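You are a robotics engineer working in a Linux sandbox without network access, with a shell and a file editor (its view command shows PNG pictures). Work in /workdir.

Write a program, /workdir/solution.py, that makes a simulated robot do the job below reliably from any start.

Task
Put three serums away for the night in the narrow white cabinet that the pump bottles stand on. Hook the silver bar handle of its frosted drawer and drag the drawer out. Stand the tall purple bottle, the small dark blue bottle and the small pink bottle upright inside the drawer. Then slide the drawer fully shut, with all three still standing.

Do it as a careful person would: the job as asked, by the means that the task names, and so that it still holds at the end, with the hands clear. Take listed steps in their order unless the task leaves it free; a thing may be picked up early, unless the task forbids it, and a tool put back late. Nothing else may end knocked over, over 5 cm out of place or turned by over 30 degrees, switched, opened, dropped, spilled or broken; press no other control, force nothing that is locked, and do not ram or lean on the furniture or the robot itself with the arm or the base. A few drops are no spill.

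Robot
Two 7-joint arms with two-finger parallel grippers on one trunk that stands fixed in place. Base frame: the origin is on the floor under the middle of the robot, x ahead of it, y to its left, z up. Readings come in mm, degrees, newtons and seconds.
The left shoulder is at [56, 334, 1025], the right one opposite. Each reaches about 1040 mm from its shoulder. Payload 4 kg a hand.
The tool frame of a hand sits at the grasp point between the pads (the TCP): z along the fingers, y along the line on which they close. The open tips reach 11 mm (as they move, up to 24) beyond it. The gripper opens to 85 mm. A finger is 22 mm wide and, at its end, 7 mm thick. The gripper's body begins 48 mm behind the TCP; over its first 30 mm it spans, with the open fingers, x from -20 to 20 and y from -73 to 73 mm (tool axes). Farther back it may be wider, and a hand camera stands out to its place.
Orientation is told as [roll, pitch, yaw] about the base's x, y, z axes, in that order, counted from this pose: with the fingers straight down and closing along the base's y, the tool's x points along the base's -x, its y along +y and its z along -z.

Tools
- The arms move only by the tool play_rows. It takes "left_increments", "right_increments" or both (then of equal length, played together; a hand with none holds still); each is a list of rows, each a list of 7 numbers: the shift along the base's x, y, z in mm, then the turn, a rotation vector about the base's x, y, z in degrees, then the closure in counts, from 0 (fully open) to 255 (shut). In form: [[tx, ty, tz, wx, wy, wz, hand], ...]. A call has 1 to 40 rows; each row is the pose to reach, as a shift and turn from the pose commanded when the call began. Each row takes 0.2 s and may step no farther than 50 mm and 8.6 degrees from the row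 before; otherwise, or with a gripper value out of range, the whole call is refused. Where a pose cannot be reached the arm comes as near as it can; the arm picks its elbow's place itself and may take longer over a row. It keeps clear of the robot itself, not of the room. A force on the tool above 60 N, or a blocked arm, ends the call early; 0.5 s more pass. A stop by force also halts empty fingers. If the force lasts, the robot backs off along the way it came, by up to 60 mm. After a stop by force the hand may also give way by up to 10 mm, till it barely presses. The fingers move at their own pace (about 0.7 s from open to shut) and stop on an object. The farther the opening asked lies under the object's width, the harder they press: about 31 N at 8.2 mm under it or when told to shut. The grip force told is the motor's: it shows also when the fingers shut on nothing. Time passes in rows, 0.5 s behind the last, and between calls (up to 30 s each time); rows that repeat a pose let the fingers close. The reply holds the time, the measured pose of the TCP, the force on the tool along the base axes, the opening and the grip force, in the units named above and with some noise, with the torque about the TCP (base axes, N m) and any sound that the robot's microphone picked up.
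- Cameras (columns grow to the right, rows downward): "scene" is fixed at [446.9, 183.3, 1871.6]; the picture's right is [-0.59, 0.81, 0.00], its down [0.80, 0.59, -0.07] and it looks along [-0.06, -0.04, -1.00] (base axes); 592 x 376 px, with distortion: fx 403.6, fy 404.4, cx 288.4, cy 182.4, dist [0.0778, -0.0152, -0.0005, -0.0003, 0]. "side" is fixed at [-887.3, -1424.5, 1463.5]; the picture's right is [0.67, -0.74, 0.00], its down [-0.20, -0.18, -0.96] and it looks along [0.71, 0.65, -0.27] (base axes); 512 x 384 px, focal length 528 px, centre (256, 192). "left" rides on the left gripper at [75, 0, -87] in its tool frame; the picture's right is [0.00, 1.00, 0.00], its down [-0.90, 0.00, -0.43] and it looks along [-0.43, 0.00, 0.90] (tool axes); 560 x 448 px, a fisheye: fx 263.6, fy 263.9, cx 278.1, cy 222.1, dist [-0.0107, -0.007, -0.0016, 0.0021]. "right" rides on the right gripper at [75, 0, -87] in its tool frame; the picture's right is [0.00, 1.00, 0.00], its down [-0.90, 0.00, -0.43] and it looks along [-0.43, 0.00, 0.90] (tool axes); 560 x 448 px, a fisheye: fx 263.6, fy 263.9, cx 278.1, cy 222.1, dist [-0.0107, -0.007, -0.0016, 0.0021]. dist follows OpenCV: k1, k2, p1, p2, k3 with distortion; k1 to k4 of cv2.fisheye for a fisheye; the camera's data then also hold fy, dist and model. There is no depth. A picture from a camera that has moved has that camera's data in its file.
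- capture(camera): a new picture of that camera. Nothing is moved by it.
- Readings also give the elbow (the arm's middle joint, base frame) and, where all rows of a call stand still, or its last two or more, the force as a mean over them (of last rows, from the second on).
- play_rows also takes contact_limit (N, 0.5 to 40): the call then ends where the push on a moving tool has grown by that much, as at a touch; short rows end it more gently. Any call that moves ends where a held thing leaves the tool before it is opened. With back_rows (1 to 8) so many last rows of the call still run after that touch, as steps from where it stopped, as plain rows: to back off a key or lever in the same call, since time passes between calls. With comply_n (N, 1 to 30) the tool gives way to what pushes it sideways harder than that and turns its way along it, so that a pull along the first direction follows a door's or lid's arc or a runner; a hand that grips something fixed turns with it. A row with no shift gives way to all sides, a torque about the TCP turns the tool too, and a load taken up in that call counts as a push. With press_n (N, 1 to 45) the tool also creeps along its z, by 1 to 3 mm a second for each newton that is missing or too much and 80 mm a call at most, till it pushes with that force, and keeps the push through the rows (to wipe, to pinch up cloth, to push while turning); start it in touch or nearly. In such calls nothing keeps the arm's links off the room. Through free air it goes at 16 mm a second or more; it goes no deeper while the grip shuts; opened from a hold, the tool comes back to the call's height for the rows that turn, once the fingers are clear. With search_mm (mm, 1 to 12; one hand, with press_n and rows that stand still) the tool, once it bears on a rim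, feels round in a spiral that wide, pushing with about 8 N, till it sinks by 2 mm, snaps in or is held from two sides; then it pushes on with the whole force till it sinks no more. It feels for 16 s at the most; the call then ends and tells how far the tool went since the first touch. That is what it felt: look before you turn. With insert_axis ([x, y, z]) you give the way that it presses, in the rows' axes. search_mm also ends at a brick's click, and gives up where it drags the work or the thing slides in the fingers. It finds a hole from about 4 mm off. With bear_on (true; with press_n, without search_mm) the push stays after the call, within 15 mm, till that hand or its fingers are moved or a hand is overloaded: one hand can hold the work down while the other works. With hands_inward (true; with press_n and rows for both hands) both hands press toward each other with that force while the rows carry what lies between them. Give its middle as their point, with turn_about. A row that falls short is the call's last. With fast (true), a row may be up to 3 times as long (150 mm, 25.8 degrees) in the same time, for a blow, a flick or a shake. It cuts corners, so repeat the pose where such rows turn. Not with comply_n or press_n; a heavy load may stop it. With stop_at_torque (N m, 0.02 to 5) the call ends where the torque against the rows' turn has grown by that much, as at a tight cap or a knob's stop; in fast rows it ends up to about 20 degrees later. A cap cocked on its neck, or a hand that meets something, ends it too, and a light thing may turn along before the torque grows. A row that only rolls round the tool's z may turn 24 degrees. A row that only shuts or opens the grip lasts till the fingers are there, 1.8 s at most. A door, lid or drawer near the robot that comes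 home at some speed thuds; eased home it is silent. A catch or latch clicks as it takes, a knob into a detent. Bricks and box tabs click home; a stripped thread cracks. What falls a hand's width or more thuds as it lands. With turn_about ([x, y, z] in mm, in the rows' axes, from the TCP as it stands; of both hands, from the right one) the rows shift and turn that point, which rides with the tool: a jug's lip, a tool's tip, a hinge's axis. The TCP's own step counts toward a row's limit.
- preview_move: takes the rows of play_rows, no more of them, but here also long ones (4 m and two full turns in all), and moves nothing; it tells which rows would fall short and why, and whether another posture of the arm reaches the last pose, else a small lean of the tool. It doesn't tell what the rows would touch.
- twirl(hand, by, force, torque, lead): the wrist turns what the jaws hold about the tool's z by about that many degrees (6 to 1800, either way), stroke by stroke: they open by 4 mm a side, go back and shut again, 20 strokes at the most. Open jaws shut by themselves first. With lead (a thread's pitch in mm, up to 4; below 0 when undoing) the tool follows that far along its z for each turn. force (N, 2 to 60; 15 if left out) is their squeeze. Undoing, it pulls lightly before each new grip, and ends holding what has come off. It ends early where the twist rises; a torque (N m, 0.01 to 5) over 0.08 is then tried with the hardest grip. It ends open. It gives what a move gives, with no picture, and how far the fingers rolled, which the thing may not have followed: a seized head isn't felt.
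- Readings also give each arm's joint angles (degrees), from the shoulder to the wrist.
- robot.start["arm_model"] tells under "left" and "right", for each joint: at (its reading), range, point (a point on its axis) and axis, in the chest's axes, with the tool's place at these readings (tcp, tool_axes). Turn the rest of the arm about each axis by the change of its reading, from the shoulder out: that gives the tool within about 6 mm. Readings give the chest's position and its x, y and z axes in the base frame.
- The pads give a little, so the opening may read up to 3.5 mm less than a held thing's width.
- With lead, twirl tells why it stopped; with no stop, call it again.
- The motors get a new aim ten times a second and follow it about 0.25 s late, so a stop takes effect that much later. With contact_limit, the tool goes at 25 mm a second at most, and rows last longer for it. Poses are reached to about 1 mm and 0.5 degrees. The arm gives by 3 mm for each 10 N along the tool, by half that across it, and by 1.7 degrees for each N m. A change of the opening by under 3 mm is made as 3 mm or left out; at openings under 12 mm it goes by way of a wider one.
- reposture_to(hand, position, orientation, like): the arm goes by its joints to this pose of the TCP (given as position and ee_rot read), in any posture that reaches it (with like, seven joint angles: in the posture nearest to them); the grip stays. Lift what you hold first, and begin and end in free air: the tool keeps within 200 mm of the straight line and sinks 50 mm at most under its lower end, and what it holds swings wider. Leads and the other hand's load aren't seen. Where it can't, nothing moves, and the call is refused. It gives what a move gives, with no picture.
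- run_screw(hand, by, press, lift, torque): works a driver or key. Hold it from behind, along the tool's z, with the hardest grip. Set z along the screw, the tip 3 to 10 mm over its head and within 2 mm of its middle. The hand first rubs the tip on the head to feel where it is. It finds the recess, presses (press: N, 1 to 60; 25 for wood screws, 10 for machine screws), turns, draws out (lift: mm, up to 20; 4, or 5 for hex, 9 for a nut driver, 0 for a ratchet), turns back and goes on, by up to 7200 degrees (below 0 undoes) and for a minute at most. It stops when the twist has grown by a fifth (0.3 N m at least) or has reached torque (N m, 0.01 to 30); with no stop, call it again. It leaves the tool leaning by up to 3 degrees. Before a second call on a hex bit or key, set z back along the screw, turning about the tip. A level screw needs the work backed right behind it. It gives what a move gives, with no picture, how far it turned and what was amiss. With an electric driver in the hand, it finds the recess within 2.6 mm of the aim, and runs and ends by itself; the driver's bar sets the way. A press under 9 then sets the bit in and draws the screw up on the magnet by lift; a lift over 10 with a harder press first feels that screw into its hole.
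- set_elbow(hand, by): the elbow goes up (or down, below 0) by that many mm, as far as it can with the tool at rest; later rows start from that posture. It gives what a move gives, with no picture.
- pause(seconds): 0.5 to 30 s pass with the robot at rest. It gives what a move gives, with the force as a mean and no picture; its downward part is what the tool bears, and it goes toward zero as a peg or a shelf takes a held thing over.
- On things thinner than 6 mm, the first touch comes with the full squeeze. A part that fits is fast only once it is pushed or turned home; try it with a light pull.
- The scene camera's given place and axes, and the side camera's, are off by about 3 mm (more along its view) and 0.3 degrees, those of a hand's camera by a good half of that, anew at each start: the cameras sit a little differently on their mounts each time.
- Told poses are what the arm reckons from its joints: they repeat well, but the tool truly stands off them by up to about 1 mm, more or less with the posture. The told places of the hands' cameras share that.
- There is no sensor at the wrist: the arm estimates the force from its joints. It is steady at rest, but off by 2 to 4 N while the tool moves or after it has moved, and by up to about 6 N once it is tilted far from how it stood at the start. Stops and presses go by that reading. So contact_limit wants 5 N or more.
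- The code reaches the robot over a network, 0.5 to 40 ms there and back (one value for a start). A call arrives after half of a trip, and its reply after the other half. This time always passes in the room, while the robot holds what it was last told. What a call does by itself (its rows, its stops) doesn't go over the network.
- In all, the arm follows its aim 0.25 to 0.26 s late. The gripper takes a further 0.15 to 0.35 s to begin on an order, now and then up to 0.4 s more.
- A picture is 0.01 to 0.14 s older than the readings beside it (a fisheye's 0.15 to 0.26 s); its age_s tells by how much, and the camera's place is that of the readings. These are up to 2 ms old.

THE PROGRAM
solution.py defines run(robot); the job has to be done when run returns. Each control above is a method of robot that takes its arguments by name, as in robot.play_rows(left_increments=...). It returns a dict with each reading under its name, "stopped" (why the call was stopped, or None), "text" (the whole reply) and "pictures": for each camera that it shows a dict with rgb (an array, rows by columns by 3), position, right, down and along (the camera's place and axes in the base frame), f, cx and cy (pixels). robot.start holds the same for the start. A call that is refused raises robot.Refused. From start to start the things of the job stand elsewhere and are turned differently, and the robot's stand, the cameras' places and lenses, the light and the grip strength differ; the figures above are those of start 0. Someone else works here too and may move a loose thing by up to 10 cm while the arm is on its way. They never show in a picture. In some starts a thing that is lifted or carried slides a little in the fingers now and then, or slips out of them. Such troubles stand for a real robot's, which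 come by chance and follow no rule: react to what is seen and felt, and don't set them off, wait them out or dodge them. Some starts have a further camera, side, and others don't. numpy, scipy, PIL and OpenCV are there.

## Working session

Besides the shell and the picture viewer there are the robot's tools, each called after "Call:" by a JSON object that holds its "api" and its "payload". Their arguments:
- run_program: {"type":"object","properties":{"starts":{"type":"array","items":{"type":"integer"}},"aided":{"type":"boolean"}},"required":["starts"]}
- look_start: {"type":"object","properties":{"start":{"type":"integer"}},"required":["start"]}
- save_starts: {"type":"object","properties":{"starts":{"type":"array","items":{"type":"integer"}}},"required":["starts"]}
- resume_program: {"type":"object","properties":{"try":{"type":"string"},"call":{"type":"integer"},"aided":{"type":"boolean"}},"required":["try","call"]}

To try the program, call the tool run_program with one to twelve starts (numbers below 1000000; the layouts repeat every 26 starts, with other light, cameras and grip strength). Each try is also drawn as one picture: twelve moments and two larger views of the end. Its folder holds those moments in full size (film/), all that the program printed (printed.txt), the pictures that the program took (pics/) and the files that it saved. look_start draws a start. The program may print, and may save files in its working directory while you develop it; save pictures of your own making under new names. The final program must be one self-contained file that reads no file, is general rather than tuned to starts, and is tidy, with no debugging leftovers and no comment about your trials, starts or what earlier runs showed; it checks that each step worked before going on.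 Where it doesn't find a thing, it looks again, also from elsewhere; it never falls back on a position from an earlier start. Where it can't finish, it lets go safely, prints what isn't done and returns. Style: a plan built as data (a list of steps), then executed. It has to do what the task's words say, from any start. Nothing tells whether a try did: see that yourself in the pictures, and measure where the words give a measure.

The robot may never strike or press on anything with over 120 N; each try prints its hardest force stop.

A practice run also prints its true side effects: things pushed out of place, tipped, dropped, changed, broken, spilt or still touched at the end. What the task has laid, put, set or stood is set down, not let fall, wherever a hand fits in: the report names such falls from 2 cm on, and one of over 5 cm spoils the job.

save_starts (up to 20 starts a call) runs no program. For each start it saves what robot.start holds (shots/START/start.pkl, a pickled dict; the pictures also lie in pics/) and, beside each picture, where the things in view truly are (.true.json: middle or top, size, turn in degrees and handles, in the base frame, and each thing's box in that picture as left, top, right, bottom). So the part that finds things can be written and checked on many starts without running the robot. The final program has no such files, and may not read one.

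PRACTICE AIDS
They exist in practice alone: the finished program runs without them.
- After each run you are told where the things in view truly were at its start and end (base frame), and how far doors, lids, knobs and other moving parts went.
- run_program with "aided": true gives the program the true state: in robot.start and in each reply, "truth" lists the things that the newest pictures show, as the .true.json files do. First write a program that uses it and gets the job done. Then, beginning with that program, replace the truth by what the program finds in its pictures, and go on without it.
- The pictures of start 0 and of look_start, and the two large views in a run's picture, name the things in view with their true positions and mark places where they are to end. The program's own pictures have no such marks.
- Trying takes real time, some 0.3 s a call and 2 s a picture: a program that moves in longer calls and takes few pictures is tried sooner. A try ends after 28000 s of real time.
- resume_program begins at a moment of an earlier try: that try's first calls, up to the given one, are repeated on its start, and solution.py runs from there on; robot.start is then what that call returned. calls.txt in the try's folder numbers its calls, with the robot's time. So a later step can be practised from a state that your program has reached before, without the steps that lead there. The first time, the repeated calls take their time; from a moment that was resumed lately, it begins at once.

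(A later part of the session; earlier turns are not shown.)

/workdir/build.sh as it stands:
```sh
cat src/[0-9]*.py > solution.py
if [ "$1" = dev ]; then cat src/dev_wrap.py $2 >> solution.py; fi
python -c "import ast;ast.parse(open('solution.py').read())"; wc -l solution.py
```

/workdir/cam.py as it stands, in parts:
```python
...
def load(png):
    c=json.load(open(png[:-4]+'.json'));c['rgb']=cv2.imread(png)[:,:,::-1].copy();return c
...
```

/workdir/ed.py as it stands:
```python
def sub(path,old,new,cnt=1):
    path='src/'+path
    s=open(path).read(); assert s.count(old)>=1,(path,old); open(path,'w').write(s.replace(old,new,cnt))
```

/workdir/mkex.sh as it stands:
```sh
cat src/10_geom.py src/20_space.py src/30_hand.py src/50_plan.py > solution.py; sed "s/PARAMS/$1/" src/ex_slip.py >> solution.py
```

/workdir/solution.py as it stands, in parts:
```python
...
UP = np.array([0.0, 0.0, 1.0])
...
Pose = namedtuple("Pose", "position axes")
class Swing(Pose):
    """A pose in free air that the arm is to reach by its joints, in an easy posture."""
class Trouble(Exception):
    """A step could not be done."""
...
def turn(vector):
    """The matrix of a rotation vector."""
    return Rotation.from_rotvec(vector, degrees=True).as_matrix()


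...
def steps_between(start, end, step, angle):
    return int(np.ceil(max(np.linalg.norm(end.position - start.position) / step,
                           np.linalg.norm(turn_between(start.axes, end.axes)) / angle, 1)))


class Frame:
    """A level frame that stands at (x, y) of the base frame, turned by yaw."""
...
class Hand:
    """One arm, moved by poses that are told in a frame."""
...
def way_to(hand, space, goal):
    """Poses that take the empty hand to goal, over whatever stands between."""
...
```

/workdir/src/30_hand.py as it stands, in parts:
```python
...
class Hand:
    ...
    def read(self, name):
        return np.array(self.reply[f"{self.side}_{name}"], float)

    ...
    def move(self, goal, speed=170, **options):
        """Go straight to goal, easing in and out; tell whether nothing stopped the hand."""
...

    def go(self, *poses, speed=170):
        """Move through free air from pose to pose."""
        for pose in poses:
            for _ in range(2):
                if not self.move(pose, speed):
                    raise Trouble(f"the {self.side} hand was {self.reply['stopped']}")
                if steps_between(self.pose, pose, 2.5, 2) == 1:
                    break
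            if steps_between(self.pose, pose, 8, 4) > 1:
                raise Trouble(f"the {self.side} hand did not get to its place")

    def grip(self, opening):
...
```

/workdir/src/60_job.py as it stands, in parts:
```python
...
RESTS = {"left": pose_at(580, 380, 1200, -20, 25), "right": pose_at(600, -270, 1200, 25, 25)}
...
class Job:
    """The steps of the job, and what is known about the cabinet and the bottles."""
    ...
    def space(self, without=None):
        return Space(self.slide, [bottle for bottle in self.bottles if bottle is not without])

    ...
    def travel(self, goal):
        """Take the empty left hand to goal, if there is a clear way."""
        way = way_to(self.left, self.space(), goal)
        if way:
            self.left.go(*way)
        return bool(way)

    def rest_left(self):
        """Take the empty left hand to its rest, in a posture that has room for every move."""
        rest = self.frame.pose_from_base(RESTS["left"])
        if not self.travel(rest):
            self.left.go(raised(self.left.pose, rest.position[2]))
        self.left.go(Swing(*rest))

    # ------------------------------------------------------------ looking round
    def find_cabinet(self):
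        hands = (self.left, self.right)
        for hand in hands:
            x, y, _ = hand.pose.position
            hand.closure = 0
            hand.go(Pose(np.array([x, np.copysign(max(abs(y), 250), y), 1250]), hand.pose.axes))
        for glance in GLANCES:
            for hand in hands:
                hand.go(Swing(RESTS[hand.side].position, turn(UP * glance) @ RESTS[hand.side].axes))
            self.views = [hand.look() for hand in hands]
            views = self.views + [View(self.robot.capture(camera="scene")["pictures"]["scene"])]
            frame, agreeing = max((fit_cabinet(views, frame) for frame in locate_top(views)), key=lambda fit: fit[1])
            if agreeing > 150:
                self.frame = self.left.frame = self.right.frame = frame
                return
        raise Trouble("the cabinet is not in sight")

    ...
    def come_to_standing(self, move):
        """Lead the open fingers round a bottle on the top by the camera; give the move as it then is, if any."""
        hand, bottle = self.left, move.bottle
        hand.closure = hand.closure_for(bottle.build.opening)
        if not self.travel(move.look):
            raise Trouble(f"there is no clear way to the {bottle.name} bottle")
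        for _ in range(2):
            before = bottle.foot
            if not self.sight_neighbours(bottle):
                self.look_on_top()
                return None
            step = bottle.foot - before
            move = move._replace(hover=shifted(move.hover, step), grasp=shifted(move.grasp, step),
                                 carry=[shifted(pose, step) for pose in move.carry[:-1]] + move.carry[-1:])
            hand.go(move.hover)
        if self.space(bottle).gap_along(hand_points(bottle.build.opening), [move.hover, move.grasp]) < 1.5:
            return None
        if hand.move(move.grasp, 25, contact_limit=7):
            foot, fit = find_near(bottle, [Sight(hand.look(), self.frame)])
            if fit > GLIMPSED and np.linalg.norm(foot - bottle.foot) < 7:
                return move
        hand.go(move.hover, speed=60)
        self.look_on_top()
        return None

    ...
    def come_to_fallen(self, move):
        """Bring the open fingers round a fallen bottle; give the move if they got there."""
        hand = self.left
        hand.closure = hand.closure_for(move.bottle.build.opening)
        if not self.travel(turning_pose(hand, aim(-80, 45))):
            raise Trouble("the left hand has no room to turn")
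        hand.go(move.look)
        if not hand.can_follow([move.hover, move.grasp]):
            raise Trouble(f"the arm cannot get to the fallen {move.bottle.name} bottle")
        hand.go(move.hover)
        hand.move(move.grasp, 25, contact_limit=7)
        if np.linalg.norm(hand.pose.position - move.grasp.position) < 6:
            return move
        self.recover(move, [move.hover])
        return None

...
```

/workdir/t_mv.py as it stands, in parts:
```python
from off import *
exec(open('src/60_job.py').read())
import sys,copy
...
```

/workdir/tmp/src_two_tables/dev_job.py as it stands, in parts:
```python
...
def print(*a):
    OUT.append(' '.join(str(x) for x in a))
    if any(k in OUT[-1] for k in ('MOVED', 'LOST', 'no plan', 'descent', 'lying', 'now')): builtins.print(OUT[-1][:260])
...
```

```bash
cd /workdir && grep -E "rest_left|cannot" runs/032_start5201/out.txt | cut -c1-200; sed -n 62,74p runs/031_start5201/calls.txt; cat > src/ex_probe2.py <<'E'

def run(robot):
    s = robot.start
    print({k: v for k, v in s.items() if k.startswith('left')}); print(s['text'][:1200])
E
cat src/[0-9]*.py src/ex_probe2.py > solution.py
```

```text
rest_left q[-91, 45, -111, 109, 55, 26, -15] elbow [  39.   622.9 1327.2] [0.0s]
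rest_left q[-91, 45, -111, 110, 57, 26, -17] elbow [  40.   625.  1325.1] [0.1s]
rest_left q[-91, 45, -111, 110, 57, 26, -17] elbow [  40.   625.1 1323.8] [0.1s]
rest_left q[-91, 46, -111, 109, 56, 27, -16] elbow [  41.   628.1 1322. ] [0.1s]
62 118.6 s capture
63 118.7 s preview_move
64 120.8 s play_rows
65 121.8 s pause
66 121.8 s capture
67 121.9 s preview_move
68 124.0 s play_rows
69 125.0 s pause
70 125.1 s capture
71 125.5 s preview_move
72 132.3 s play_rows
73 144.6 s reposture_to
74 146.6 s preview_move
```

Call:
{"api": "resume_program", "payload": {"try": "031_start5201", "call": 73}}

```text
start 5201: the program ran to its end; ended at 145 s after 0 calls; force stops 0; side effects: serum cabinet drawer is still touched; picture: runs/033_start5201/film.png
truly, at the start (base frame, mm): serum cabinet drawer middle [829.0, 172.0, 647.0], slid to 0.0 (shut 0.0, open 330.0); serum bottle middle [672.0, 165.0, 982.0], turned 176.0 degrees; serum bottle middle [793.0, 129.0, 955.0], turned -135.0 degrees; serum bottle middle [789.0, 69.0, 958.0], turned 48.0 degrees; serum bottle cap middle [672.0, 165.0, 1051.0], turned 176.0 degrees
truly, at the end (base frame, mm): serum cabinet drawer middle [602.0, -55.0, 647.0], slid to 321.4 (shut 0.0, open 330.0); serum bottle middle [593.0, -181.0, 685.0], turned 131.0 degrees; serum cabinet drawer inside top [633.0, -25.0, 603.0], turned -45.0 degrees; serum bottle middle [793.0, 129.0, 955.0], turned -135.0 degrees; serum bottle middle [789.0, 69.0, 958.0], turned 48.0 degrees; serum bottle cap middle [593.0, -181.0, 754.0], turned 131.0 degrees; hydra serum box middle [624.0, 10.0, 693.0], turned -47.0 degrees; calm serum box middle [668.0, -32.0, 693.0], turned -43.0 degrees; firming serum box middle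 [582.0, 51.0, 693.0], turned -42.0 degrees; daily toner box middle [709.0, -76.0, 693.0], turned -46.0 degrees; serum bottle cap middle [829.0, 303.0, 1016.0], turned -53.0 degrees; hydra serum box middle [684.0, 69.0, 693.0], turned -47.0 degrees; calm serum box middle [727.0, 27.0, 693.0], turned -48.0 degrees; serum bottle middle [829.0, 303.0, 963.0], turned -53.0 degrees; daily toner box middle [769.0, -14.0, 693.0], turned -47.0 degrees; firming serum box middle [643.0, 113.0, 693.0], turned -45.0 degrees
truly, parts that move: serum cabinet drawer slides from 0 (shut) to 330 (open) mm: 0 at the start, 0 to 321.4 on the way, 321.4 at the end; backrest release lever turns from 0 (shut) to 25 (open) degrees: -0 at the start, -0 to -0 on the way, -0 at the end
{'left_position': [580.3, 380.1, 1200.1], 'left_ee_rot': [0.1, 65.0, 159.9], 'left_ft_force': [2.1, 0.6, 0.2], 'left_wrist_torque': [0.1, 0.1, -0.33], 'left_gripper_width': 85.2, 'left_grasp_force': 0.0, 'left_joint angles': [84.3, -45.4, 65.3, 112.4, 54.6, 26.3, -15.9], 'left_elbow': [40.1, 624.9, 1324.0]}
clock: 144.6
left_position: [580.3, 380.1, 1200.1]
left_ee_rot: [0.1, 65.0, 159.9]
left_ft_force: [2.1, 0.6, 0.2]
left_wrist_torque: [0.1, 0.1, -0.33]
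left_gripper_width: 85.2
left_grasp_force: 0.0
left_joint angles: [84.3, -45.4, 65.3, 112.4, 54.6, 26.3, -15.9]
left_elbow: [40.1, 624.9, 1324.0]
right_position: [457.5, -198.5, 662.9]
right_ee_rot: [-40.1, 0.2, 135.2]
right_ft_force: [1.8, 3.0, 0.4]
right_wrist_torque: [-0.49, 0.12, -0.29]
right_gripper_width: 11.6
right_grasp_force: 35.2
right_joint angles: [-42.7, 89.8, -51.4, 136.0, -15.3, -48.4, 8.8]
right_elbow: [364.0, -620.9, 1032.0]
chest position: [-0.1, 0.2, 1024.9]
chest axes: [[1.0, 0.0, 0.0], [0.0, 1.0, 0.0], [0.0, 0.0, 1.0]]
```

```bash
cd /workdir && python - <<'E'
import pickle,glob,numpy as np,collections
s=pickle.load(open('runs/032_start5201/log.pkl','rb'))[0]
for side in('left','right'): print(side,np.round(s['arm_model'][side]['range']).tolist())
C=collections.Counter();D=collections.Counter();E=collections.Counter()
for d in sorted(glob.glob('runs/0[23]*')):
    try: log=pickle.load(open(d+'/log.pkl','rb'))
    except Exception: continue
    k=lambda r:tuple((np.round(np.array(r['q'])/25)*25).astype(int).tolist())
    if len(log)>2: C[k(log[1])]+=1; E[k(log[2])]+=1
    for a,b in zip(log,log[1:]):
        if b['tag']=='look_on_top' and a['tag']!='look_on_top': D[k(b)]+=1
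print('first left',C.most_common()); print('first right',E.most_common()); print('rest',D.most_common())
E
for f in runs/031_*/calls.txt; do awk '{ if ($4=="reposture_to") printf "%.1f ", $2-p; p=$2 } END {print ""}' $f; done
```

```text
left [[-175.0, 175.0], [-126.0, 126.0], [-175.0, 175.0], [2.0, 145.0], [-175.0, 175.0], [-117.0, 117.0], [-175.0, 175.0]]
right [[-175.0, 175.0], [-126.0, 126.0], [-175.0, 175.0], [2.0, 145.0], [-175.0, 175.0], [-117.0, 117.0], [-175.0, 175.0]]
first left [((-100, 50, -100, 100, 50, 25, -25), 63)]
first right [((-75, 25, -100, 100, 50, 25, -25), 63)]
rest [((-100, 50, -100, 100, 50, 25, -25), 33), ((-100, 50, -100, 100, 50, 25, 0), 12)]
9.4 9.5 0.9 12.4 12.1 8.9 
10.6 9.5 0.8 12.3 
9.8 9.8 0.8 9.2 5.8 6.8 
9.2 9.8 0.8 7.4 5.4 8.0 
9.7 9.6 0.8 7.7 5.6 6.9 
9.3 10.0 0.8 0.8 5.7 4.9 5.4 2.0 
9.3 9.8 0.8 7.4 5.3 7.0 
9.7 9.5 0.8 4.9 8.5 7.2 
10.0 9.4 0.8 5.1 5.4 5.0 
9.6 9.5 0.8 0.8 6.1 5.1 5.4 6.8 
9.5 9.8 0.8 5.3 5.6 7.8 
9.7 9.3 0.8 6.6 5.4 4.3 
```

```bash
cd /workdir && cat > src/ex_probe2.py <<'E'

def run(robot):
    s = robot.start
    print('q0', s['left_joint angles'], s['left_elbow'])
    order = dict(hand='left', position=[580, 380, 1200], orientation=[0, 65, 160])
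    def tr(name, **k):
        try:
            r = robot.reposture_to(**{**order, **k}); print(name, r['clock'], r['left_joint angles'], r['text'][:0])
        except robot.Refused as e: print(name, 'refused', e)
    N = [-90, 45, -110, 110, 55, 25, -15]
    tr('easy', like=Hand.EASY_POSTURE)
    tr('easy', like=Hand.EASY_POSTURE)
    tr('normal', like=N)
    tr('mirror', like=[84, -45, 65, 112, 55, 26, -16])
    tr('normal', like=N)
    tr('mirror', like=[84, -45, 65, 112, 55, 26, -16])
    tr('easy', like=Hand.EASY_POSTURE)
E
cat src/[0-9]*.py src/ex_probe2.py > solution.py
```

```text
(no output)
```

Call:
{"api": "resume_program", "payload": {"try": "031_start5201", "call": 72}}

```text
start 5201: the program ran to its end; ended at 191 s after 7 calls; force stops 0; side effects: serum cabinet drawer is still touched; picture: runs/034_start5201/film.png
truly, at the start (base frame, mm): serum cabinet drawer middle [829.0, 172.0, 647.0], slid to 0.0 (shut 0.0, open 330.0); serum bottle middle [672.0, 165.0, 982.0], turned 176.0 degrees; serum bottle middle [793.0, 129.0, 955.0], turned -135.0 degrees; serum bottle middle [789.0, 69.0, 958.0], turned 48.0 degrees; serum bottle cap middle [672.0, 165.0, 1051.0], turned 176.0 degrees
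truly, at the end (base frame, mm): serum cabinet drawer middle [602.0, -55.0, 647.0], slid to 321.4 (shut 0.0, open 330.0); serum bottle middle [593.0, -181.0, 685.0], turned 131.0 degrees; serum cabinet drawer inside top [633.0, -25.0, 603.0], turned -45.0 degrees; serum bottle middle [793.0, 129.0, 955.0], turned -135.0 degrees; serum bottle middle [789.0, 69.0, 958.0], turned 48.0 degrees; serum bottle cap middle [593.0, -181.0, 754.0], turned 131.0 degrees; hydra serum box middle [624.0, 10.0, 693.0], turned -47.0 degrees; calm serum box middle [667.0, -32.0, 693.0], turned -43.0 degrees; firming serum box middle [582.0, 51.0, 693.0], turned -42.0 degrees; daily toner box middle [709.0, -76.0, 693.0], turned -46.0 degrees; serum bottle cap middle [829.0, 303.0, 1016.0], turned -53.0 degrees; hydra serum box middle [684.0, 69.0, 693.0], turned -47.0 degrees; calm serum box middle [727.0, 27.0, 693.0], turned -48.0 degrees; serum bottle middle [829.0, 303.0, 963.0], turned -53.0 degrees; daily toner box middle [769.0, -14.0, 693.0], turned -47.0 degrees; firming serum box middle [643.0, 113.0, 693.0], turned -45.0 degrees
truly, parts that move: serum cabinet drawer slides from 0 (shut) to 330 (open) mm: 0 at the start, 0 to 321.4 on the way, 321.4 at the end; backrest release lever turns from 0 (shut) to 25 (open) degrees: -0 at the start, -0 to -0 on the way, -0 at the end
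q0 [116.2, 0.6, 150.7, 111.7, 105.4, -50.2, -82.9] [72.1, 315.9, 1446.0]
easy 144.6 [84.2, -45.0, 65.4, 112.4, 54.4, 26.3, -16.0] 
easy 153.2 [-91.1, 45.5, -111.1, 109.4, 55.9, 26.4, -15.8] 
normal 154.0 [-91.0, 45.6, -111.1, 109.3, 55.9, 26.5, -15.8] 
mirror 165.2 [83.0, -43.6, 66.2, 113.0, 52.4, 24.0, -14.4] 
normal 173.8 [-92.3, 43.7, -110.0, 109.5, 51.9, 24.5, -12.3] 
mirror 182.3 [83.2, -43.8, 66.0, 112.4, 51.6, 24.8, -13.5] 
easy 191.1 [-90.9, 45.6, -111.4, 109.3, 56.4, 27.1, -16.4]
```

```bash
cd /workdir && python - <<'E'
from ed import sub
sub('30_hand.py','''    def go(self, *poses, speed=170):
        """Move through free air from pose to pose."""
        for pose in poses:
            for _ in range(2):
                if not self.move(pose, speed):
                    raise Trouble(f"the {self.side} hand was {self.reply['stopped']}")
                if steps_between(self.pose, pose, 2.5, 2) == 1:
                    break
            if steps_between(self.pose, pose, 8, 4) > 1:
                raise Trouble(f"the {self.side} hand did not get to its place")
''','''    def gets_to(self, pose, speed=170):
        """Move through free air to a pose; tell whether the arm reached it."""
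        for _ in range(2):
            if not self.move(pose, speed):
                raise Trouble(f"the {self.side} hand was {self.reply['stopped']}")
            if steps_between(self.pose, pose, 2.5, 2) == 1:
                return True
        return steps_between(self.pose, pose, 8, 4) == 1

    def go(self, *poses, speed=170):
        if not all(self.gets_to(pose, speed) for pose in poses):
            raise Trouble(f"the {self.side} hand did not get to its place")

    def rest_at(self, pose):
        """Swing to a pose, and again if the shoulder ends bent backward, where its first joint has little room."""
        for _ in range(3):
            self.go(Swing(*pose))
            if self.read("joint angles")[1] > 0:
                return
''')
sub('60_job.py','''        """Take the empty left hand to goal, if there is a clear way."""
        way = way_to(self.left, self.space(), goal)
        if way:
            self.left.go(*way)
        return bool(way)
''','''        """Take the empty left hand to goal, if there is a clear way; tell whether it got there."""
        way = way_to(self.left, self.space(), goal)
        return bool(way) and all(self.left.gets_to(pose) for pose in way)
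''')
sub('60_job.py','''        self.left.go(Swing(*rest))
''','''        self.left.rest_at(rest)
''')
sub('60_job.py','''                hand.go(Swing(RESTS[hand.side].position, turn(UP * glance) @ RESTS[hand.side].axes))''','''                hand.rest_at(Pose(RESTS[hand.side].position, turn(UP * glance) @ RESTS[hand.side].axes))''')
sub('60_job.py','''            raise Trouble(f"there is no clear way to the {bottle.name} bottle")
''','''            return None
''')
sub('60_job.py','''            raise Trouble("the left hand has no room to turn")
''','''            return None
''')
E
cat > src/ex_probe2.py <<'E'

def run(robot):
    job = Job(robot); job.frame = job.left.frame = Frame(687, 30, 45); job.slide = 321
    print(job.left.read('joint angles'))
    job.rest_left(); print(job.left.read('joint angles'), job.left.reply['clock'])
E
cat src/[0-9]*.py src/ex_probe2.py > solution.py
```

```text
(no output)
```

Call:
{"api": "resume_program", "payload": {"try": "031_start5201", "call": 72}}

```text
start 5201: the program ran to its end; ended at 146 s after 3 calls; force stops 0; side effects: serum cabinet drawer is still touched; picture: runs/035_start5201/film.png
truly, at the start (base frame, mm): serum cabinet drawer middle [829.0, 172.0, 647.0], slid to 0.0 (shut 0.0, open 330.0); serum bottle middle [672.0, 165.0, 982.0], turned 176.0 degrees; serum bottle middle [793.0, 129.0, 955.0], turned -135.0 degrees; serum bottle middle [789.0, 69.0, 958.0], turned 48.0 degrees; serum bottle cap middle [672.0, 165.0, 1051.0], turned 176.0 degrees
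truly, at the end (base frame, mm): serum cabinet drawer middle [602.0, -55.0, 647.0], slid to 321.4 (shut 0.0, open 330.0); serum bottle middle [593.0, -181.0, 685.0], turned 131.0 degrees; serum bottle middle [793.0, 129.0, 955.0], turned -135.0 degrees; serum bottle middle [789.0, 69.0, 958.0], turned 48.0 degrees; serum bottle cap middle [593.0, -181.0, 754.0], turned 131.0 degrees; hydra serum box middle [624.0, 10.0, 693.0], turned -47.0 degrees; calm serum box middle [668.0, -32.0, 693.0], turned -43.0 degrees; firming serum box middle [582.0, 51.0, 693.0], turned -42.0 degrees; daily toner box middle [709.0, -76.0, 693.0], turned -46.0 degrees; serum bottle cap middle [829.0, 303.0, 1016.0], turned -53.0 degrees; hydra serum box middle [684.0, 69.0, 693.0], turned -47.0 degrees; calm serum box middle [727.0, 27.0, 693.0], turned -48.0 degrees; serum bottle middle [829.0, 303.0, 963.0], turned -53.0 degrees; daily toner box middle [769.0, -14.0, 693.0], turned -47.0 degrees; firming serum box middle [643.0, 113.0, 693.0], turned -45.0 degrees; cleanser bottle cap middle [916.0, 376.0, 1053.0], turned -41.0 degrees
truly, parts that move: serum cabinet drawer slides from 0 (shut) to 330 (open) mm: 0 at the start, 0 to 321.4 on the way, 321.4 at the end
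[116.2   0.6 150.7 111.7 105.4 -50.2 -82.9]
[ -91.3   45.5 -111.   109.8   56.4   25.9  -16.3] 146.0
```

```bash
cd /workdir && sh build.sh && awk 'length>120{print FNR": "length}' solution.py; grep -c -i -E "truth|pickle|DROP" solution.py; md5sum solution.py; cp solution.py final_v2.py
```

```text
1305 solution.py
0
23d111d06d7cbdda14e0f2d252118cbd  solution.py
```

Call:
{"api": "run_program", "payload": {"starts": [5212,5213,5214,5215,5216,5217,5218,5219,5220,5221,5222,5223]}}

```text
start 5212: the program ran to its end; ended at 283 s after 163 calls; force stops 0; side effects: none; picture: runs/036_start5212/film.png
truly, at the start (base frame, mm): serum cabinet drawer middle [900.0, 242.0, 647.0], slid to 0.0 (shut 0.0, open 330.0); serum bottle middle [737.0, 239.0, 982.0], turned 84.0 degrees; serum bottle middle [787.0, 122.0, 955.0], turned -135.0 degrees; serum bottle middle [873.0, 148.0, 958.0], turned 133.0 degrees; serum bottle cap middle [737.0, 239.0, 1051.0], turned 84.0 degrees
truly, at the end (base frame, mm): serum cabinet drawer middle [900.0, 242.0, 647.0], slid to 0.0 (shut 0.0, open 330.0); serum bottle middle [890.0, 116.0, 685.0], turned 32.0 degrees; serum bottle middle [917.0, 186.0, 658.0], turned -156.0 degrees; serum bottle middle [846.0, 164.0, 661.0], turned 30.0 degrees; serum bottle cap middle [890.0, 116.0, 754.0], turned 32.0 degrees; serum bottle cap middle [917.0, 186.0, 703.0], turned -156.0 degrees; serum bottle middle [826.0, 216.0, 959.0], turned -55.0 degrees; hydra serum box middle [922.0, 308.0, 693.0], turned -48.0 degrees; calm serum box middle [965.0, 266.0, 693.0], turned -43.0 degrees; serum bottle cap middle [822.0, 296.0, 1016.0], turned -53.0 degrees; firming serum box middle [880.0, 349.0, 693.0],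 turned -42.0 degrees; daily toner box middle [1007.0, 222.0, 693.0], turned -46.0 degrees; serum bottle middle [914.0, 199.0, 966.0], turned -41.0 degrees; serum bottle middle [822.0, 296.0, 963.0], turned -53.0 degrees; serum bottle middle [885.0, 245.0, 965.0], turned -57.0 degrees; cleanser bottle cap middle [910.0, 370.0, 1053.0], turned -41.0 degrees
truly, parts that move: serum cabinet drawer slides from 0 (shut) to 330 (open) mm: 0 at the start, 0 to 322 on the way, 0 at the end; backrest release lever turns from 0 (shut) to 25 (open) degrees: -0 at the start, -0 to -0 on the way, -0 at the end
The three serums stand in the drawer, and it is shut.

start 5213: the program ran to its end; ended at 298 s after 164 calls; force stops 0; side effects: none; picture: runs/036_start5213/film.png
truly, at the start (base frame, mm): serum cabinet drawer middle [900.0, 101.0, 647.0], slid to 0.0 (shut 0.0, open 330.0); serum bottle middle [892.0, -90.0, 982.0], turned -17.0 degrees; serum bottle middle [860.0, 54.0, 955.0], turned -135.0 degrees; serum bottle middle [738.0, 33.0, 958.0], turned -170.0 degrees
truly, at the end (base frame, mm): serum cabinet drawer middle [900.0, 101.0, 647.0], slid to 0.2 (shut 0.0, open 330.0); serum bottle middle [892.0, -26.0, 685.0], turned -50.0 degrees; serum bottle middle [847.0, 21.0, 658.0], turned 176.0 degrees; serum bottle middle [916.0, 44.0, 661.0], turned 177.0 degrees; serum bottle cap middle [847.0, 21.0, 703.0], turned 176.0 degrees; serum bottle cap middle [892.0, -26.0, 754.0], turned -50.0 degrees; hydra serum box middle [922.0, 167.0, 693.0], turned -48.0 degrees; calm serum box middle [965.0, 124.0, 693.0], turned -43.0 degrees; firming serum box middle [880.0, 208.0, 693.0], turned -42.0 degrees; daily toner box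 middle [1007.0, 80.0, 693.0], turned -46.0 degrees; serum bottle middle [899.0, 148.0, 959.0], turned -55.0 degrees; serum bottle cap middle [895.0, 228.0, 1016.0], turned -53.0 degrees; hydra serum box middle [982.0, 225.0, 693.0], turned -47.0 degrees; calm serum box middle [1024.0, 184.0, 693.0], turned -48.0 degrees; firming serum box middle [941.0, 269.0, 693.0], turned -45.0 degrees; daily toner box middle [1067.0, 143.0, 693.0], turned -47.0 degrees
truly, parts that move: serum cabinet drawer slides from 0 (shut) to 330 (open) mm: 0 at the start, 0 to 321.1 on the way, 0.2 at the end; backrest release lever turns from 0 (shut) to 25 (open) degrees: -0 at the start, -0 to -0 on the way, -0 at the end
The three serums stand in the drawer, and it is shut.

start 5214: the program ran to its end; ended at 323 s after 186 calls; force stops 0; side effects: none; picture: runs/036_start5214/film.png
truly, at the start (base frame, mm): serum cabinet drawer middle [900.0, 172.0, 647.0], slid to 0.0 (shut 0.0, open 330.0); serum bottle middle [880.0, 83.0, 982.0], turned 86.0 degrees; serum bottle middle [790.0, 54.0, 955.0], turned -135.0 degrees; serum bottle middle [882.0, -47.0, 958.0], turned -91.0 degrees; serum bottle cap middle [790.0, 54.0, 1000.0], turned -135.0 degrees; serum bottle cap middle [825.0, 228.0, 1016.0], turned -53.0 degrees; serum bottle middle [829.0, 149.0, 959.0], turned -55.0 degrees; serum bottle middle [825.0, 228.0, 963.0], turned -53.0 degrees
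truly, at the end (base frame, mm): serum cabinet drawer middle [900.0, 172.0, 647.0], slid to -0.0 (shut 0.0, open 330.0); serum bottle middle [890.0, 48.0, 685.0], turned 18.0 degrees; serum bottle middle [917.0, 116.0, 658.0], turned -151.0 degrees; serum bottle middle [848.0, 93.0, 661.0], turned -141.0 degrees; serum bottle cap middle [890.0, 48.0, 754.0], turned 18.0 degrees; serum bottle cap middle [917.0, 116.0, 703.0], turned -151.0 degrees; serum bottle middle [829.0, 149.0, 959.0], turned -55.0 degrees; hydra serum box middle [922.0, 237.0, 693.0], turned -48.0 degrees; calm serum box middle [965.0, 195.0, 693.0], turned -43.0 degrees; firming serum box middle [880.0, 279.0, 693.0], turned -42.0 degrees; daily toner box middle [1007.0, 151.0, 693.0], turned -46.0 degrees; serum bottle cap middle [825.0, 228.0, 1016.0], turned -53.0 degrees; serum bottle middle [917.0, 131.0, 966.0], turned -41.0 degrees; serum bottle middle [825.0, 228.0, 963.0], turned -53.0 degrees; serum bottle middle [887.0, 177.0, 965.0], turned -57.0 degrees; cleanser bottle cap middle [914.0, 303.0, 1053.0], turned -41.0 degrees
truly, parts that move: serum cabinet drawer slides from 0 (shut) to 330 (open) mm: 0 at the start, 0 to 321.4 on the way, -0 at the end; backrest release lever turns from 0 (shut) to 25 (open) degrees: -0 at the start, -0 to -0 on the way, -0 at the end
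The three serums stand in the drawer, and it is shut.

start 5215: the program ran to its end; ended at 369 s after 211 calls; force stops 0; side effects: none; picture: runs/036_start5215/film.png
truly, at the start (base frame, mm): serum cabinet drawer middle [900.0, 101.0, 647.0], slid to 0.0 (shut 0.0, open 330.0); serum bottle middle [682.0, 106.0, 982.0], turned 128.0 degrees; serum bottle middle [863.0, 57.0, 955.0], turned -135.0 degrees; serum bottle middle [963.0, -49.0, 958.0], turned 27.0 degrees; serum bottle cap middle [682.0, 106.0, 1051.0], turned 128.0 degrees
truly, at the end (base frame, mm): serum cabinet drawer middle [900.0, 101.0, 647.0], slid to -0.0 (shut 0.0, open 330.0); serum bottle middle [891.0, -27.0, 685.0], turned 87.0 degrees; serum bottle middle [919.0, 43.0, 658.0], turned -145.0 degrees; serum bottle middle [856.0, 13.0, 661.0], turned -24.0 degrees; serum bottle cap middle [891.0, -27.0, 754.0], turned 87.0 degrees; serum bottle cap middle [919.0, 43.0, 703.0], turned -145.0 degrees; hydra serum box middle [922.0, 167.0, 693.0], turned -47.0 degrees; calm serum box middle [965.0, 124.0, 693.0], turned -43.0 degrees; firming serum box middle [880.0, 208.0, 693.0], turned -42.0 degrees; daily toner box middle [1007.0, 81.0, 693.0], turned -46.0 degrees; serum bottle middle [902.0, 151.0, 959.0], turned -55.0 degrees; hydra serum box middle [982.0, 226.0, 693.0], turned -47.0 degrees; calm serum box middle [1025.0, 184.0, 693.0], turned -48.0 degrees; serum bottle cap middle [898.0, 231.0, 1016.0], turned -53.0 degrees; daily toner box middle [1067.0, 143.0, 693.0], turned -47.0 degrees; firming serum box middle [941.0, 269.0, 693.0], turned -45.0 degrees
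truly, parts that move: serum cabinet drawer slides from 0 (shut) to 330 (open) mm: 0 at the start, 0 to 321.3 on the way, -0 at the end; backrest release lever turns from 0 (shut) to 25 (open) degrees: -0 at the start, -0 to -0 on the way, -0 at the end
The three serums stand in the drawer, and it is shut.

start 5216: the program ran to its end; ended at 329 s after 186 calls; force stops 0; side effects: none; picture: runs/036_start5216/film.png
truly, at the start (base frame, mm): serum cabinet drawer middle [935.0, 207.0, 647.0], slid to 0.0 (shut 0.0, open 330.0); serum bottle middle [883.0, 70.0, 982.0], turned 151.0 degrees; serum bottle middle [877.0, 142.0, 955.0], turned -135.0 degrees; serum bottle middle [952.0, 26.0, 958.0], turned 163.0 degrees
truly, at the end (base frame, mm): serum cabinet drawer middle [935.0, 207.0, 647.0], slid to 0.3 (shut 0.0, open 330.0); serum bottle middle [923.0, 81.0, 685.0], turned 74.0 degrees; serum bottle middle [948.0, 150.0, 658.0], turned -164.0 degrees; serum bottle middle [881.0, 127.0, 661.0], turned 113.0 degrees; serum bottle cap middle [923.0, 81.0, 754.0], turned 74.0 degrees; serum bottle cap middle [948.0, 150.0, 703.0], turned -164.0 degrees; hydra serum box middle [957.0, 273.0, 693.0], turned -47.0 degrees; calm serum box middle [1001.0, 230.0, 693.0], turned -43.0 degrees; firming serum box middle [915.0, 314.0, 693.0], turned -42.0 degrees; daily toner box middle [1042.0, 186.0, 693.0], turned -46.0 degrees; serum bottle middle [916.0, 236.0, 959.0], turned -55.0 degrees; serum bottle cap middle [912.0, 316.0, 1016.0], turned -53.0 degrees; serum bottle middle [1004.0, 218.0, 966.0], turned -41.0 degrees; hydra serum box middle [1017.0, 332.0, 693.0], turned -47.0 degrees; calm serum box middle [1060.0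, 290.0, 693.0], turned -48.0 degrees; serum bottle middle [912.0, 316.0, 963.0], turned -53.0 degrees
truly, parts that move: serum cabinet drawer slides from 0 (shut) to 330 (open) mm: 0 at the start, 0 to 321 on the way, 0.3 at the end; backrest release lever turns from 0 (shut) to 25 (open) degrees: -0 at the start, -0 to -0 on the way, -0 at the end
The three serums stand in the drawer, and it is shut.

start 5217: the program ran to its end; ended at 369 s after 231 calls; force stops 0; side effects: serum tipped; picture: runs/036_start5217/film.png
truly, at the start (base frame, mm): serum cabinet drawer middle [865.0, 207.0, 647.0], slid to 0.0 (shut 0.0, open 330.0); serum bottle middle [809.0, 130.0, 982.0], turned -23.0 degrees; serum bottle middle [741.0, 150.0, 955.0], turned -135.0 degrees; serum bottle middle [795.0, 32.0, 958.0], turned -54.0 degrees
truly, at the end (base frame, mm): serum cabinet drawer middle [639.0, -18.0, 647.0], slid to 319.2 (shut 0.0, open 330.0); serum bottle middle [841.0, 147.0, 919.0], turned -106.0 degrees; serum cabinet drawer inside top [669.0, 12.0, 603.0], turned -45.0 degrees; serum bottle middle [631.0, -149.0, 658.0], turned 170.0 degrees; serum bottle middle [656.0, -79.0, 661.0], turned -70.0 degrees; serum bottle cap middle [631.0, -149.0, 703.0], turned 170.0 degrees; serum bottle cap middle [777.0, 323.0, 1016.0], turned -53.0 degrees; hydra serum box middle [661.0, 47.0, 693.0], turned -47.0 degrees; calm serum box middle [704.0, 5.0, 693.0], turned -43.0 degrees; cleanser bottle cap middle [865.0, 397.0, 1053.0], turned -41.0 degrees; serum bottle middle [777.0, 323.0, 963.0], turned -53.0 degrees; daily toner box middle [746.0, -39.0, 693.0], turned -46.0 degrees; firming serum box middle [619.0, 88.0, 693.0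], turned -42.0 degrees; serum bottle middle [780.0, 244.0, 959.0], turned -55.0 degrees; serum bottle middle [839.0, 273.0, 965.0], turned -57.0 degrees; cleanser bottle middle [865.0, 397.0, 984.0], turned -41.0 degrees
truly, parts that move: serum cabinet drawer slides from 0 (shut) to 330 (open) mm: 0 at the start, 0 to 319.2 on the way, 319.2 at the end; backrest release lever turns from 0 (shut) to 25 (open) degrees: -0 at the start, -0 to -0 on the way, -0 at the end
Stopped: the purple bottle is not in sight. Not done: stand the third serum in the drawer; slide the drawer shut; take the hand off the bar.

start 5218: the program ran to its end; ended at 326 s after 187 calls; force stops 0; side effects: none; picture: runs/036_start5218/film.png
truly, at the start (base frame, mm): serum cabinet drawer middle [900.0, 172.0, 647.0], slid to 0.0 (shut 0.0, open 330.0); serum bottle middle [861.0, 37.0, 982.0], turned 161.0 degrees; serum bottle middle [776.0, 115.0, 955.0], turned -135.0 degrees; serum bottle middle [860.0, 113.0, 958.0], turned 45.0 degrees
truly, at the end (base frame, mm): serum cabinet drawer middle [900.0, 172.0, 647.0], slid to -0.0 (shut 0.0, open 330.0); serum bottle middle [891.0, 46.0, 685.0], turned 74.0 degrees; serum bottle middle [916.0, 116.0, 658.0], turned -152.0 degrees; serum bottle middle [847.0, 93.0, 661.0], turned -24.0 degrees; serum bottle cap middle [891.0, 46.0, 754.0], turned 74.0 degrees; serum bottle cap middle [916.0, 116.0, 703.0], turned -152.0 degrees; serum bottle cap middle [812.0, 288.0, 1016.0], turned -53.0 degrees; hydra serum box middle [922.0, 237.0, 693.0], turned -48.0 degrees; calm serum box middle [965.0, 195.0, 693.0], turned -43.0 degrees; firming serum box middle [880.0, 279.0, 693.0], turned -42.0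 degrees; daily toner box middle [1007.0, 151.0, 693.0], turned -46.0 degrees; serum bottle middle [815.0, 209.0, 959.0], turned -55.0 degrees; serum bottle middle [812.0, 288.0, 963.0], turned -53.0 degrees; cleanser bottle cap middle [900.0, 361.0, 1053.0], turned -41.0 degrees; serum bottle middle [903.0, 190.0, 966.0], turned -41.0 degrees; serum bottle middle [874.0, 238.0, 965.0], turned -57.0 degrees
truly, parts that move: serum cabinet drawer slides from 0 (shut) to 330 (open) mm: 0 at the start, 0 to 321.7 on the way, -0 at the end; backrest release lever turns from 0 (shut) to 25 (open) degrees: -0 at the start, -0 to -0 on the way, -0 at the end
The three serums stand in the drawer, and it is shut.

start 5219: the program ran to its end; ended at 297 s after 166 calls; force stops 0; side effects: none; picture: runs/036_start5219/film.png
truly, at the start (base frame, mm): serum cabinet drawer middle [935.0, 207.0, 647.0], slid to 0.0 (shut 0.0, open 330.0); serum bottle middle [778.0, 209.0, 982.0], turned -112.0 degrees; serum bottle middle [820.0, 84.0, 955.0], turned -135.0 degrees; serum bottle middle [938.0, 55.0, 958.0], turned -25.0 degrees
truly, at the end (base frame, mm): serum cabinet drawer middle [935.0, 207.0, 647.0], slid to -0.0 (shut 0.0, open 330.0); serum bottle middle [922.0, 82.0, 685.0], turned -164.0 degrees; serum bottle middle [949.0, 151.0, 658.0], turned -154.0 degrees; serum bottle middle [880.0, 129.0, 661.0], turned -77.0 degrees; serum bottle cap middle [922.0, 82.0, 754.0], turned -164.0 degrees; serum bottle cap middle [949.0, 151.0, 703.0], turned -154.0 degrees; serum bottle middle [859.0, 179.0, 959.0], turned -55.0 degrees; hydra serum box middle [958.0, 273.0, 693.0], turned -47.0 degrees; calm serum box middle [1001.0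, 230.0, 693.0], turned -43.0 degrees; firming serum box middle [915.0, 314.0, 693.0], turned -42.0 degrees; daily toner box middle [1042.0, 187.0, 693.0], turned -46.0 degrees; serum bottle middle [947.0, 161.0, 966.0], turned -41.0 degrees; serum bottle middle [855.0, 258.0, 963.0], turned -53.0 degrees; serum bottle middle [917.0, 207.0, 965.0], turned -57.0 degrees; serum bottle cap middle [855.0, 258.0, 1016.0], turned -53.0 degrees; serum bottle middle [1008.0, 97.0, 986.0], turned -42.0 degrees
truly, parts that move: serum cabinet drawer slides from 0 (shut) to 330 (open) mm: 0 at the start, 0 to 321.4 on the way, -0 at the end; backrest release lever turns from 0 (shut) to 25 (open) degrees: -0 at the start, -0 to -0 on the way, -0 at the end
The three serums stand in the drawer, and it is shut.

start 5220: the program ran to its end; ended at 328 s after 187 calls; force stops 0; side effects: none; picture: runs/036_start5220/film.png
truly, at the start (base frame, mm): serum cabinet drawer middle [829.0, 172.0, 647.0], slid to 0.0 (shut 0.0, open 330.0); serum bottle middle [725.0, 167.0, 982.0], turned 127.0 degrees; serum bottle middle [787.0, 122.0, 955.0], turned -135.0 degrees; serum bottle middle [829.0, 7.0, 958.0], turned 174.0 degrees; serum bottle cap middle [725.0, 167.0, 1051.0], turned 127.0 degrees; serum bottle cap middle [787.0, 122.0, 1000.0], turned -135.0 degrees; serum bottle cap middle [822.0, 296.0, 1016.0], turned -53.0 degrees; serum bottle middle [826.0, 217.0, 959.0], turned -55.0 degrees
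truly, at the end (base frame, mm): serum cabinet drawer middle [829.0, 172.0, 647.0], slid to -0.0 (shut 0.0, open 330.0); serum bottle middle [819.0, 47.0, 685.0], turned 80.0 degrees; serum bottle middle [845.0, 116.0, 658.0], turned -153.0 degrees; serum bottle middle [776.0, 93.0, 661.0], turned 126.0 degrees; serum bottle cap middle [819.0, 47.0, 754.0], turned 80.0 degrees; serum bottle cap middle [845.0, 116.0, 703.0], turned -153.0 degrees; hydra serum box middle [852.0, 238.0, 693.0], turned -47.0 degrees; calm serum box middle [895.0, 195.0, 693.0], turned -43.0 degrees; serum bottle cap middle [822.0, 296.0, 1016.0], turned -53.0 degrees; firming serum box middle [809.0, 279.0, 693.0], turned -42.0 degrees; daily toner box middle [936.0, 151.0, 693.0], turned -46.0 degrees; serum bottle middle [822.0, 296.0, 963.0], turned -53.0 degrees; serum bottle middle [826.0, 217.0, 959.0], turned -55.0 degrees; hydra serum box middle [911.0, 296.0, 693.0], turned -47.0 degrees; calm serum box middle [954.0, 255.0, 693.0], turned -48.0 degrees; cleanser bottle middle [910.0, 370.0, 984.0], turned -41.0 degrees
truly, parts that move: serum cabinet drawer slides from 0 (shut) to 330 (open) mm: 0 at the start, 0 to 323.3 on the way, -0 at the end; backrest release lever turns from 0 (shut) to 25 (open) degrees: -0 at the start, -0 to -0 on the way, -0 at the end
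The three serums stand in the drawer, and it is shut.

start 5221: the program ran to its end; ended at 289 s after 164 calls; force stops 0; side effects: none; picture: runs/036_start5221/film.png
truly, at the start (base frame, mm): serum cabinet drawer middle [900.0, 172.0, 647.0], slid to 0.0 (shut 0.0, open 330.0); serum bottle middle [771.0, 118.0, 982.0], turned 115.0 degrees; serum bottle middle [784.0, 49.0, 955.0], turned -135.0 degrees; serum bottle middle [743.0, 180.0, 958.0], turned 15.0 degrees; serum bottle cap middle [771.0, 118.0, 1051.0], turned 115.0 degrees; serum bottle cap middle [784.0, 49.0, 1000.0], turned -135.0 degrees; serum bottle cap middle [819.0, 222.0, 1016.0], turned -53.0 degrees; serum bottle middle [823.0, 143.0, 959.0], turned -55.0 degrees; serum bottle middle [819.0, 222.0, 963.0], turned -53.0 degrees
truly, at the end (base frame, mm): serum cabinet drawer middle [900.0, 172.0, 647.0], slid to -0.0 (shut 0.0, open 330.0); serum bottle middle [890.0, 45.0, 685.0], turned 42.0 degrees; serum bottle middle [917.0, 115.0, 658.0], turned -150.0 degrees; serum bottle middle [847.0, 92.0, 661.0], turned -42.0 degrees; serum bottle cap middle [890.0, 45.0, 754.0], turned 42.0 degrees; serum bottle cap middle [917.0, 115.0, 703.0], turned -150.0 degrees; serum bottle middle [823.0, 143.0, 959.0], turned -55.0 degrees; hydra serum box middle [922.0, 238.0, 693.0], turned -47.0 degrees; calm serum box middle [965.0, 195.0, 693.0], turned -43.0 degrees; daily toner box middle [1007.0, 151.0, 693.0], turned -46.0 degrees; firming serum box middle [880.0, 279.0, 693.0], turned -42.0 degrees; serum bottle middle [911.0, 125.0, 966.0], turned -41.0 degrees; serum bottle cap middle [819.0, 222.0, 1016.0], turned -53.0 degrees; serum bottle middle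 [819.0, 222.0, 963.0], turned -53.0 degrees; serum bottle middle [882.0, 172.0, 965.0], turned -57.0 degrees; cleanser bottle cap middle [907.0, 296.0, 1053.0], turned -41.0 degrees
truly, parts that move: serum cabinet drawer slides from 0 (shut) to 330 (open) mm: 0 at the start, 0 to 323.1 on the way, -0 at the end; backrest release lever turns from 0 (shut) to 25 (open) degrees: -0 at the start, -0 to -0 on the way, -0 at the end
The three serums stand in the drawer, and it is shut.

start 5222: the program ran to its end; ended at 287 s after 164 calls; force stops 0; side effects: none; picture: runs/036_start5222/film.png
truly, at the start (base frame, mm): serum cabinet drawer middle [900.0, 172.0, 647.0], slid to 0.0 (shut 0.0, open 330.0); serum bottle middle [826.0, 27.0, 982.0], turned 117.0 degrees; serum bottle middle [840.0, 105.0, 955.0], turned -135.0 degrees; serum bottle middle [807.0, 192.0, 958.0], turned -7.0 degrees; serum bottle cap middle [826.0, 27.0, 1051.0], turned 117.0 degrees
truly, at the end (base frame, mm): serum cabinet drawer middle [900.0, 172.0, 647.0], slid to -0.0 (shut 0.0, open 330.0); serum bottle middle [888.0, 46.0, 685.0], turned 52.0 degrees; serum bottle middle [915.0, 115.0, 658.0], turned 176.0 degrees; serum bottle middle [847.0, 93.0, 661.0], turned -65.0 degrees; serum bottle cap middle [888.0, 46.0, 754.0], turned 52.0 degrees; serum bottle cap middle [915.0, 115.0, 703.0], turned 176.0 degrees; hydra serum box middle [922.0, 238.0, 693.0], turned -47.0 degrees; calm serum box middle [965.0, 195.0, 693.0], turned -43.0 degrees; firming serum box middle [880.0, 279.0, 693.0], turned -42.0 degrees; daily toner box middle [1007.0, 151.0, 693.0], turned -46.0 degrees; serum bottle middle [879.0, 199.0, 959.0], turned -55.0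 degrees; serum bottle cap middle [875.0, 278.0, 1016.0], turned -53.0 degrees; serum bottle middle [967.0, 181.0, 966.0], turned -41.0 degrees; hydra serum box middle [982.0, 296.0, 693.0], turned -47.0 degrees; serum bottle middle [875.0, 278.0, 963.0], turned -53.0 degrees; calm serum box middle [1024.0, 255.0, 693.0], turned -48.0 degrees
truly, parts that move: serum cabinet drawer slides from 0 (shut) to 330 (open) mm: 0 at the start, 0 to 322.4 on the way, -0 at the end; backrest release lever turns from 0 (shut) to 25 (open) degrees: -0 at the start, -0 to -0 on the way, -0 at the end
The three serums stand in the drawer, and it is shut.

start 5223: the program ran to its end; ended at 302 s after 166 calls; force stops 0; side effects: none; picture: runs/036_start5223/film.png
truly, at the start (base frame, mm): serum cabinet drawer middle [935.0, 137.0, 647.0], slid to 0.0 (shut 0.0, open 330.0); serum bottle middle [974.0, 37.0, 982.0], turned -50.0 degrees; serum bottle middle [891.0, 85.0, 955.0], turned -135.0 degrees; serum bottle middle [851.0, 110.0, 958.0], turned 53.0 degrees
truly, at the end (base frame, mm): serum cabinet drawer middle [935.0, 137.0, 647.0], slid to 0.0 (shut 0.0, open 330.0); serum bottle middle [885.0, 57.0, 685.0], turned -100.0 degrees; serum bottle middle [956.0, 81.0, 658.0], turned -155.0 degrees; serum bottle middle [927.0, 12.0, 661.0], turned 16.0 degrees; serum bottle cap middle [885.0, 57.0, 754.0], turned -100.0 degrees; serum bottle cap middle [956.0, 81.0, 703.0], turned -155.0 degrees; hydra serum box middle [958.0, 202.0, 693.0], turned -47.0 degrees; calm serum box middle [1001.0, 160.0, 693.0], turned -43.0 degrees; daily toner box middle [1042.0, 116.0, 693.0], turned -46.0 degrees; firming serum box middle [915.0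, 243.0, 693.0], turned -42.0 degrees; serum bottle middle [930.0, 179.0, 959.0], turned -55.0 degrees; hydra serum box middle [1017.0, 261.0, 693.0], turned -47.0 degrees; calm serum box middle [1060.0, 219.0, 693.0], turned -48.0 degrees; daily toner box middle [1103.0, 178.0, 693.0], turned -47.0 degrees; firming serum box middle [976.0, 305.0, 693.0], turned -45.0 degrees; serum bottle cap middle [926.0, 259.0, 1016.0], turned -53.0 degrees
truly, parts that move: serum cabinet drawer slides from 0 (shut) to 330 (open) mm: 0 at the start, 0 to 320.9 on the way, 0 at the end; backrest release lever turns from 0 (shut) to 25 (open) degrees: -0 at the start, -0 to -0 on the way, -0 at the end
The three serums stand in the drawer, and it is shut.
```

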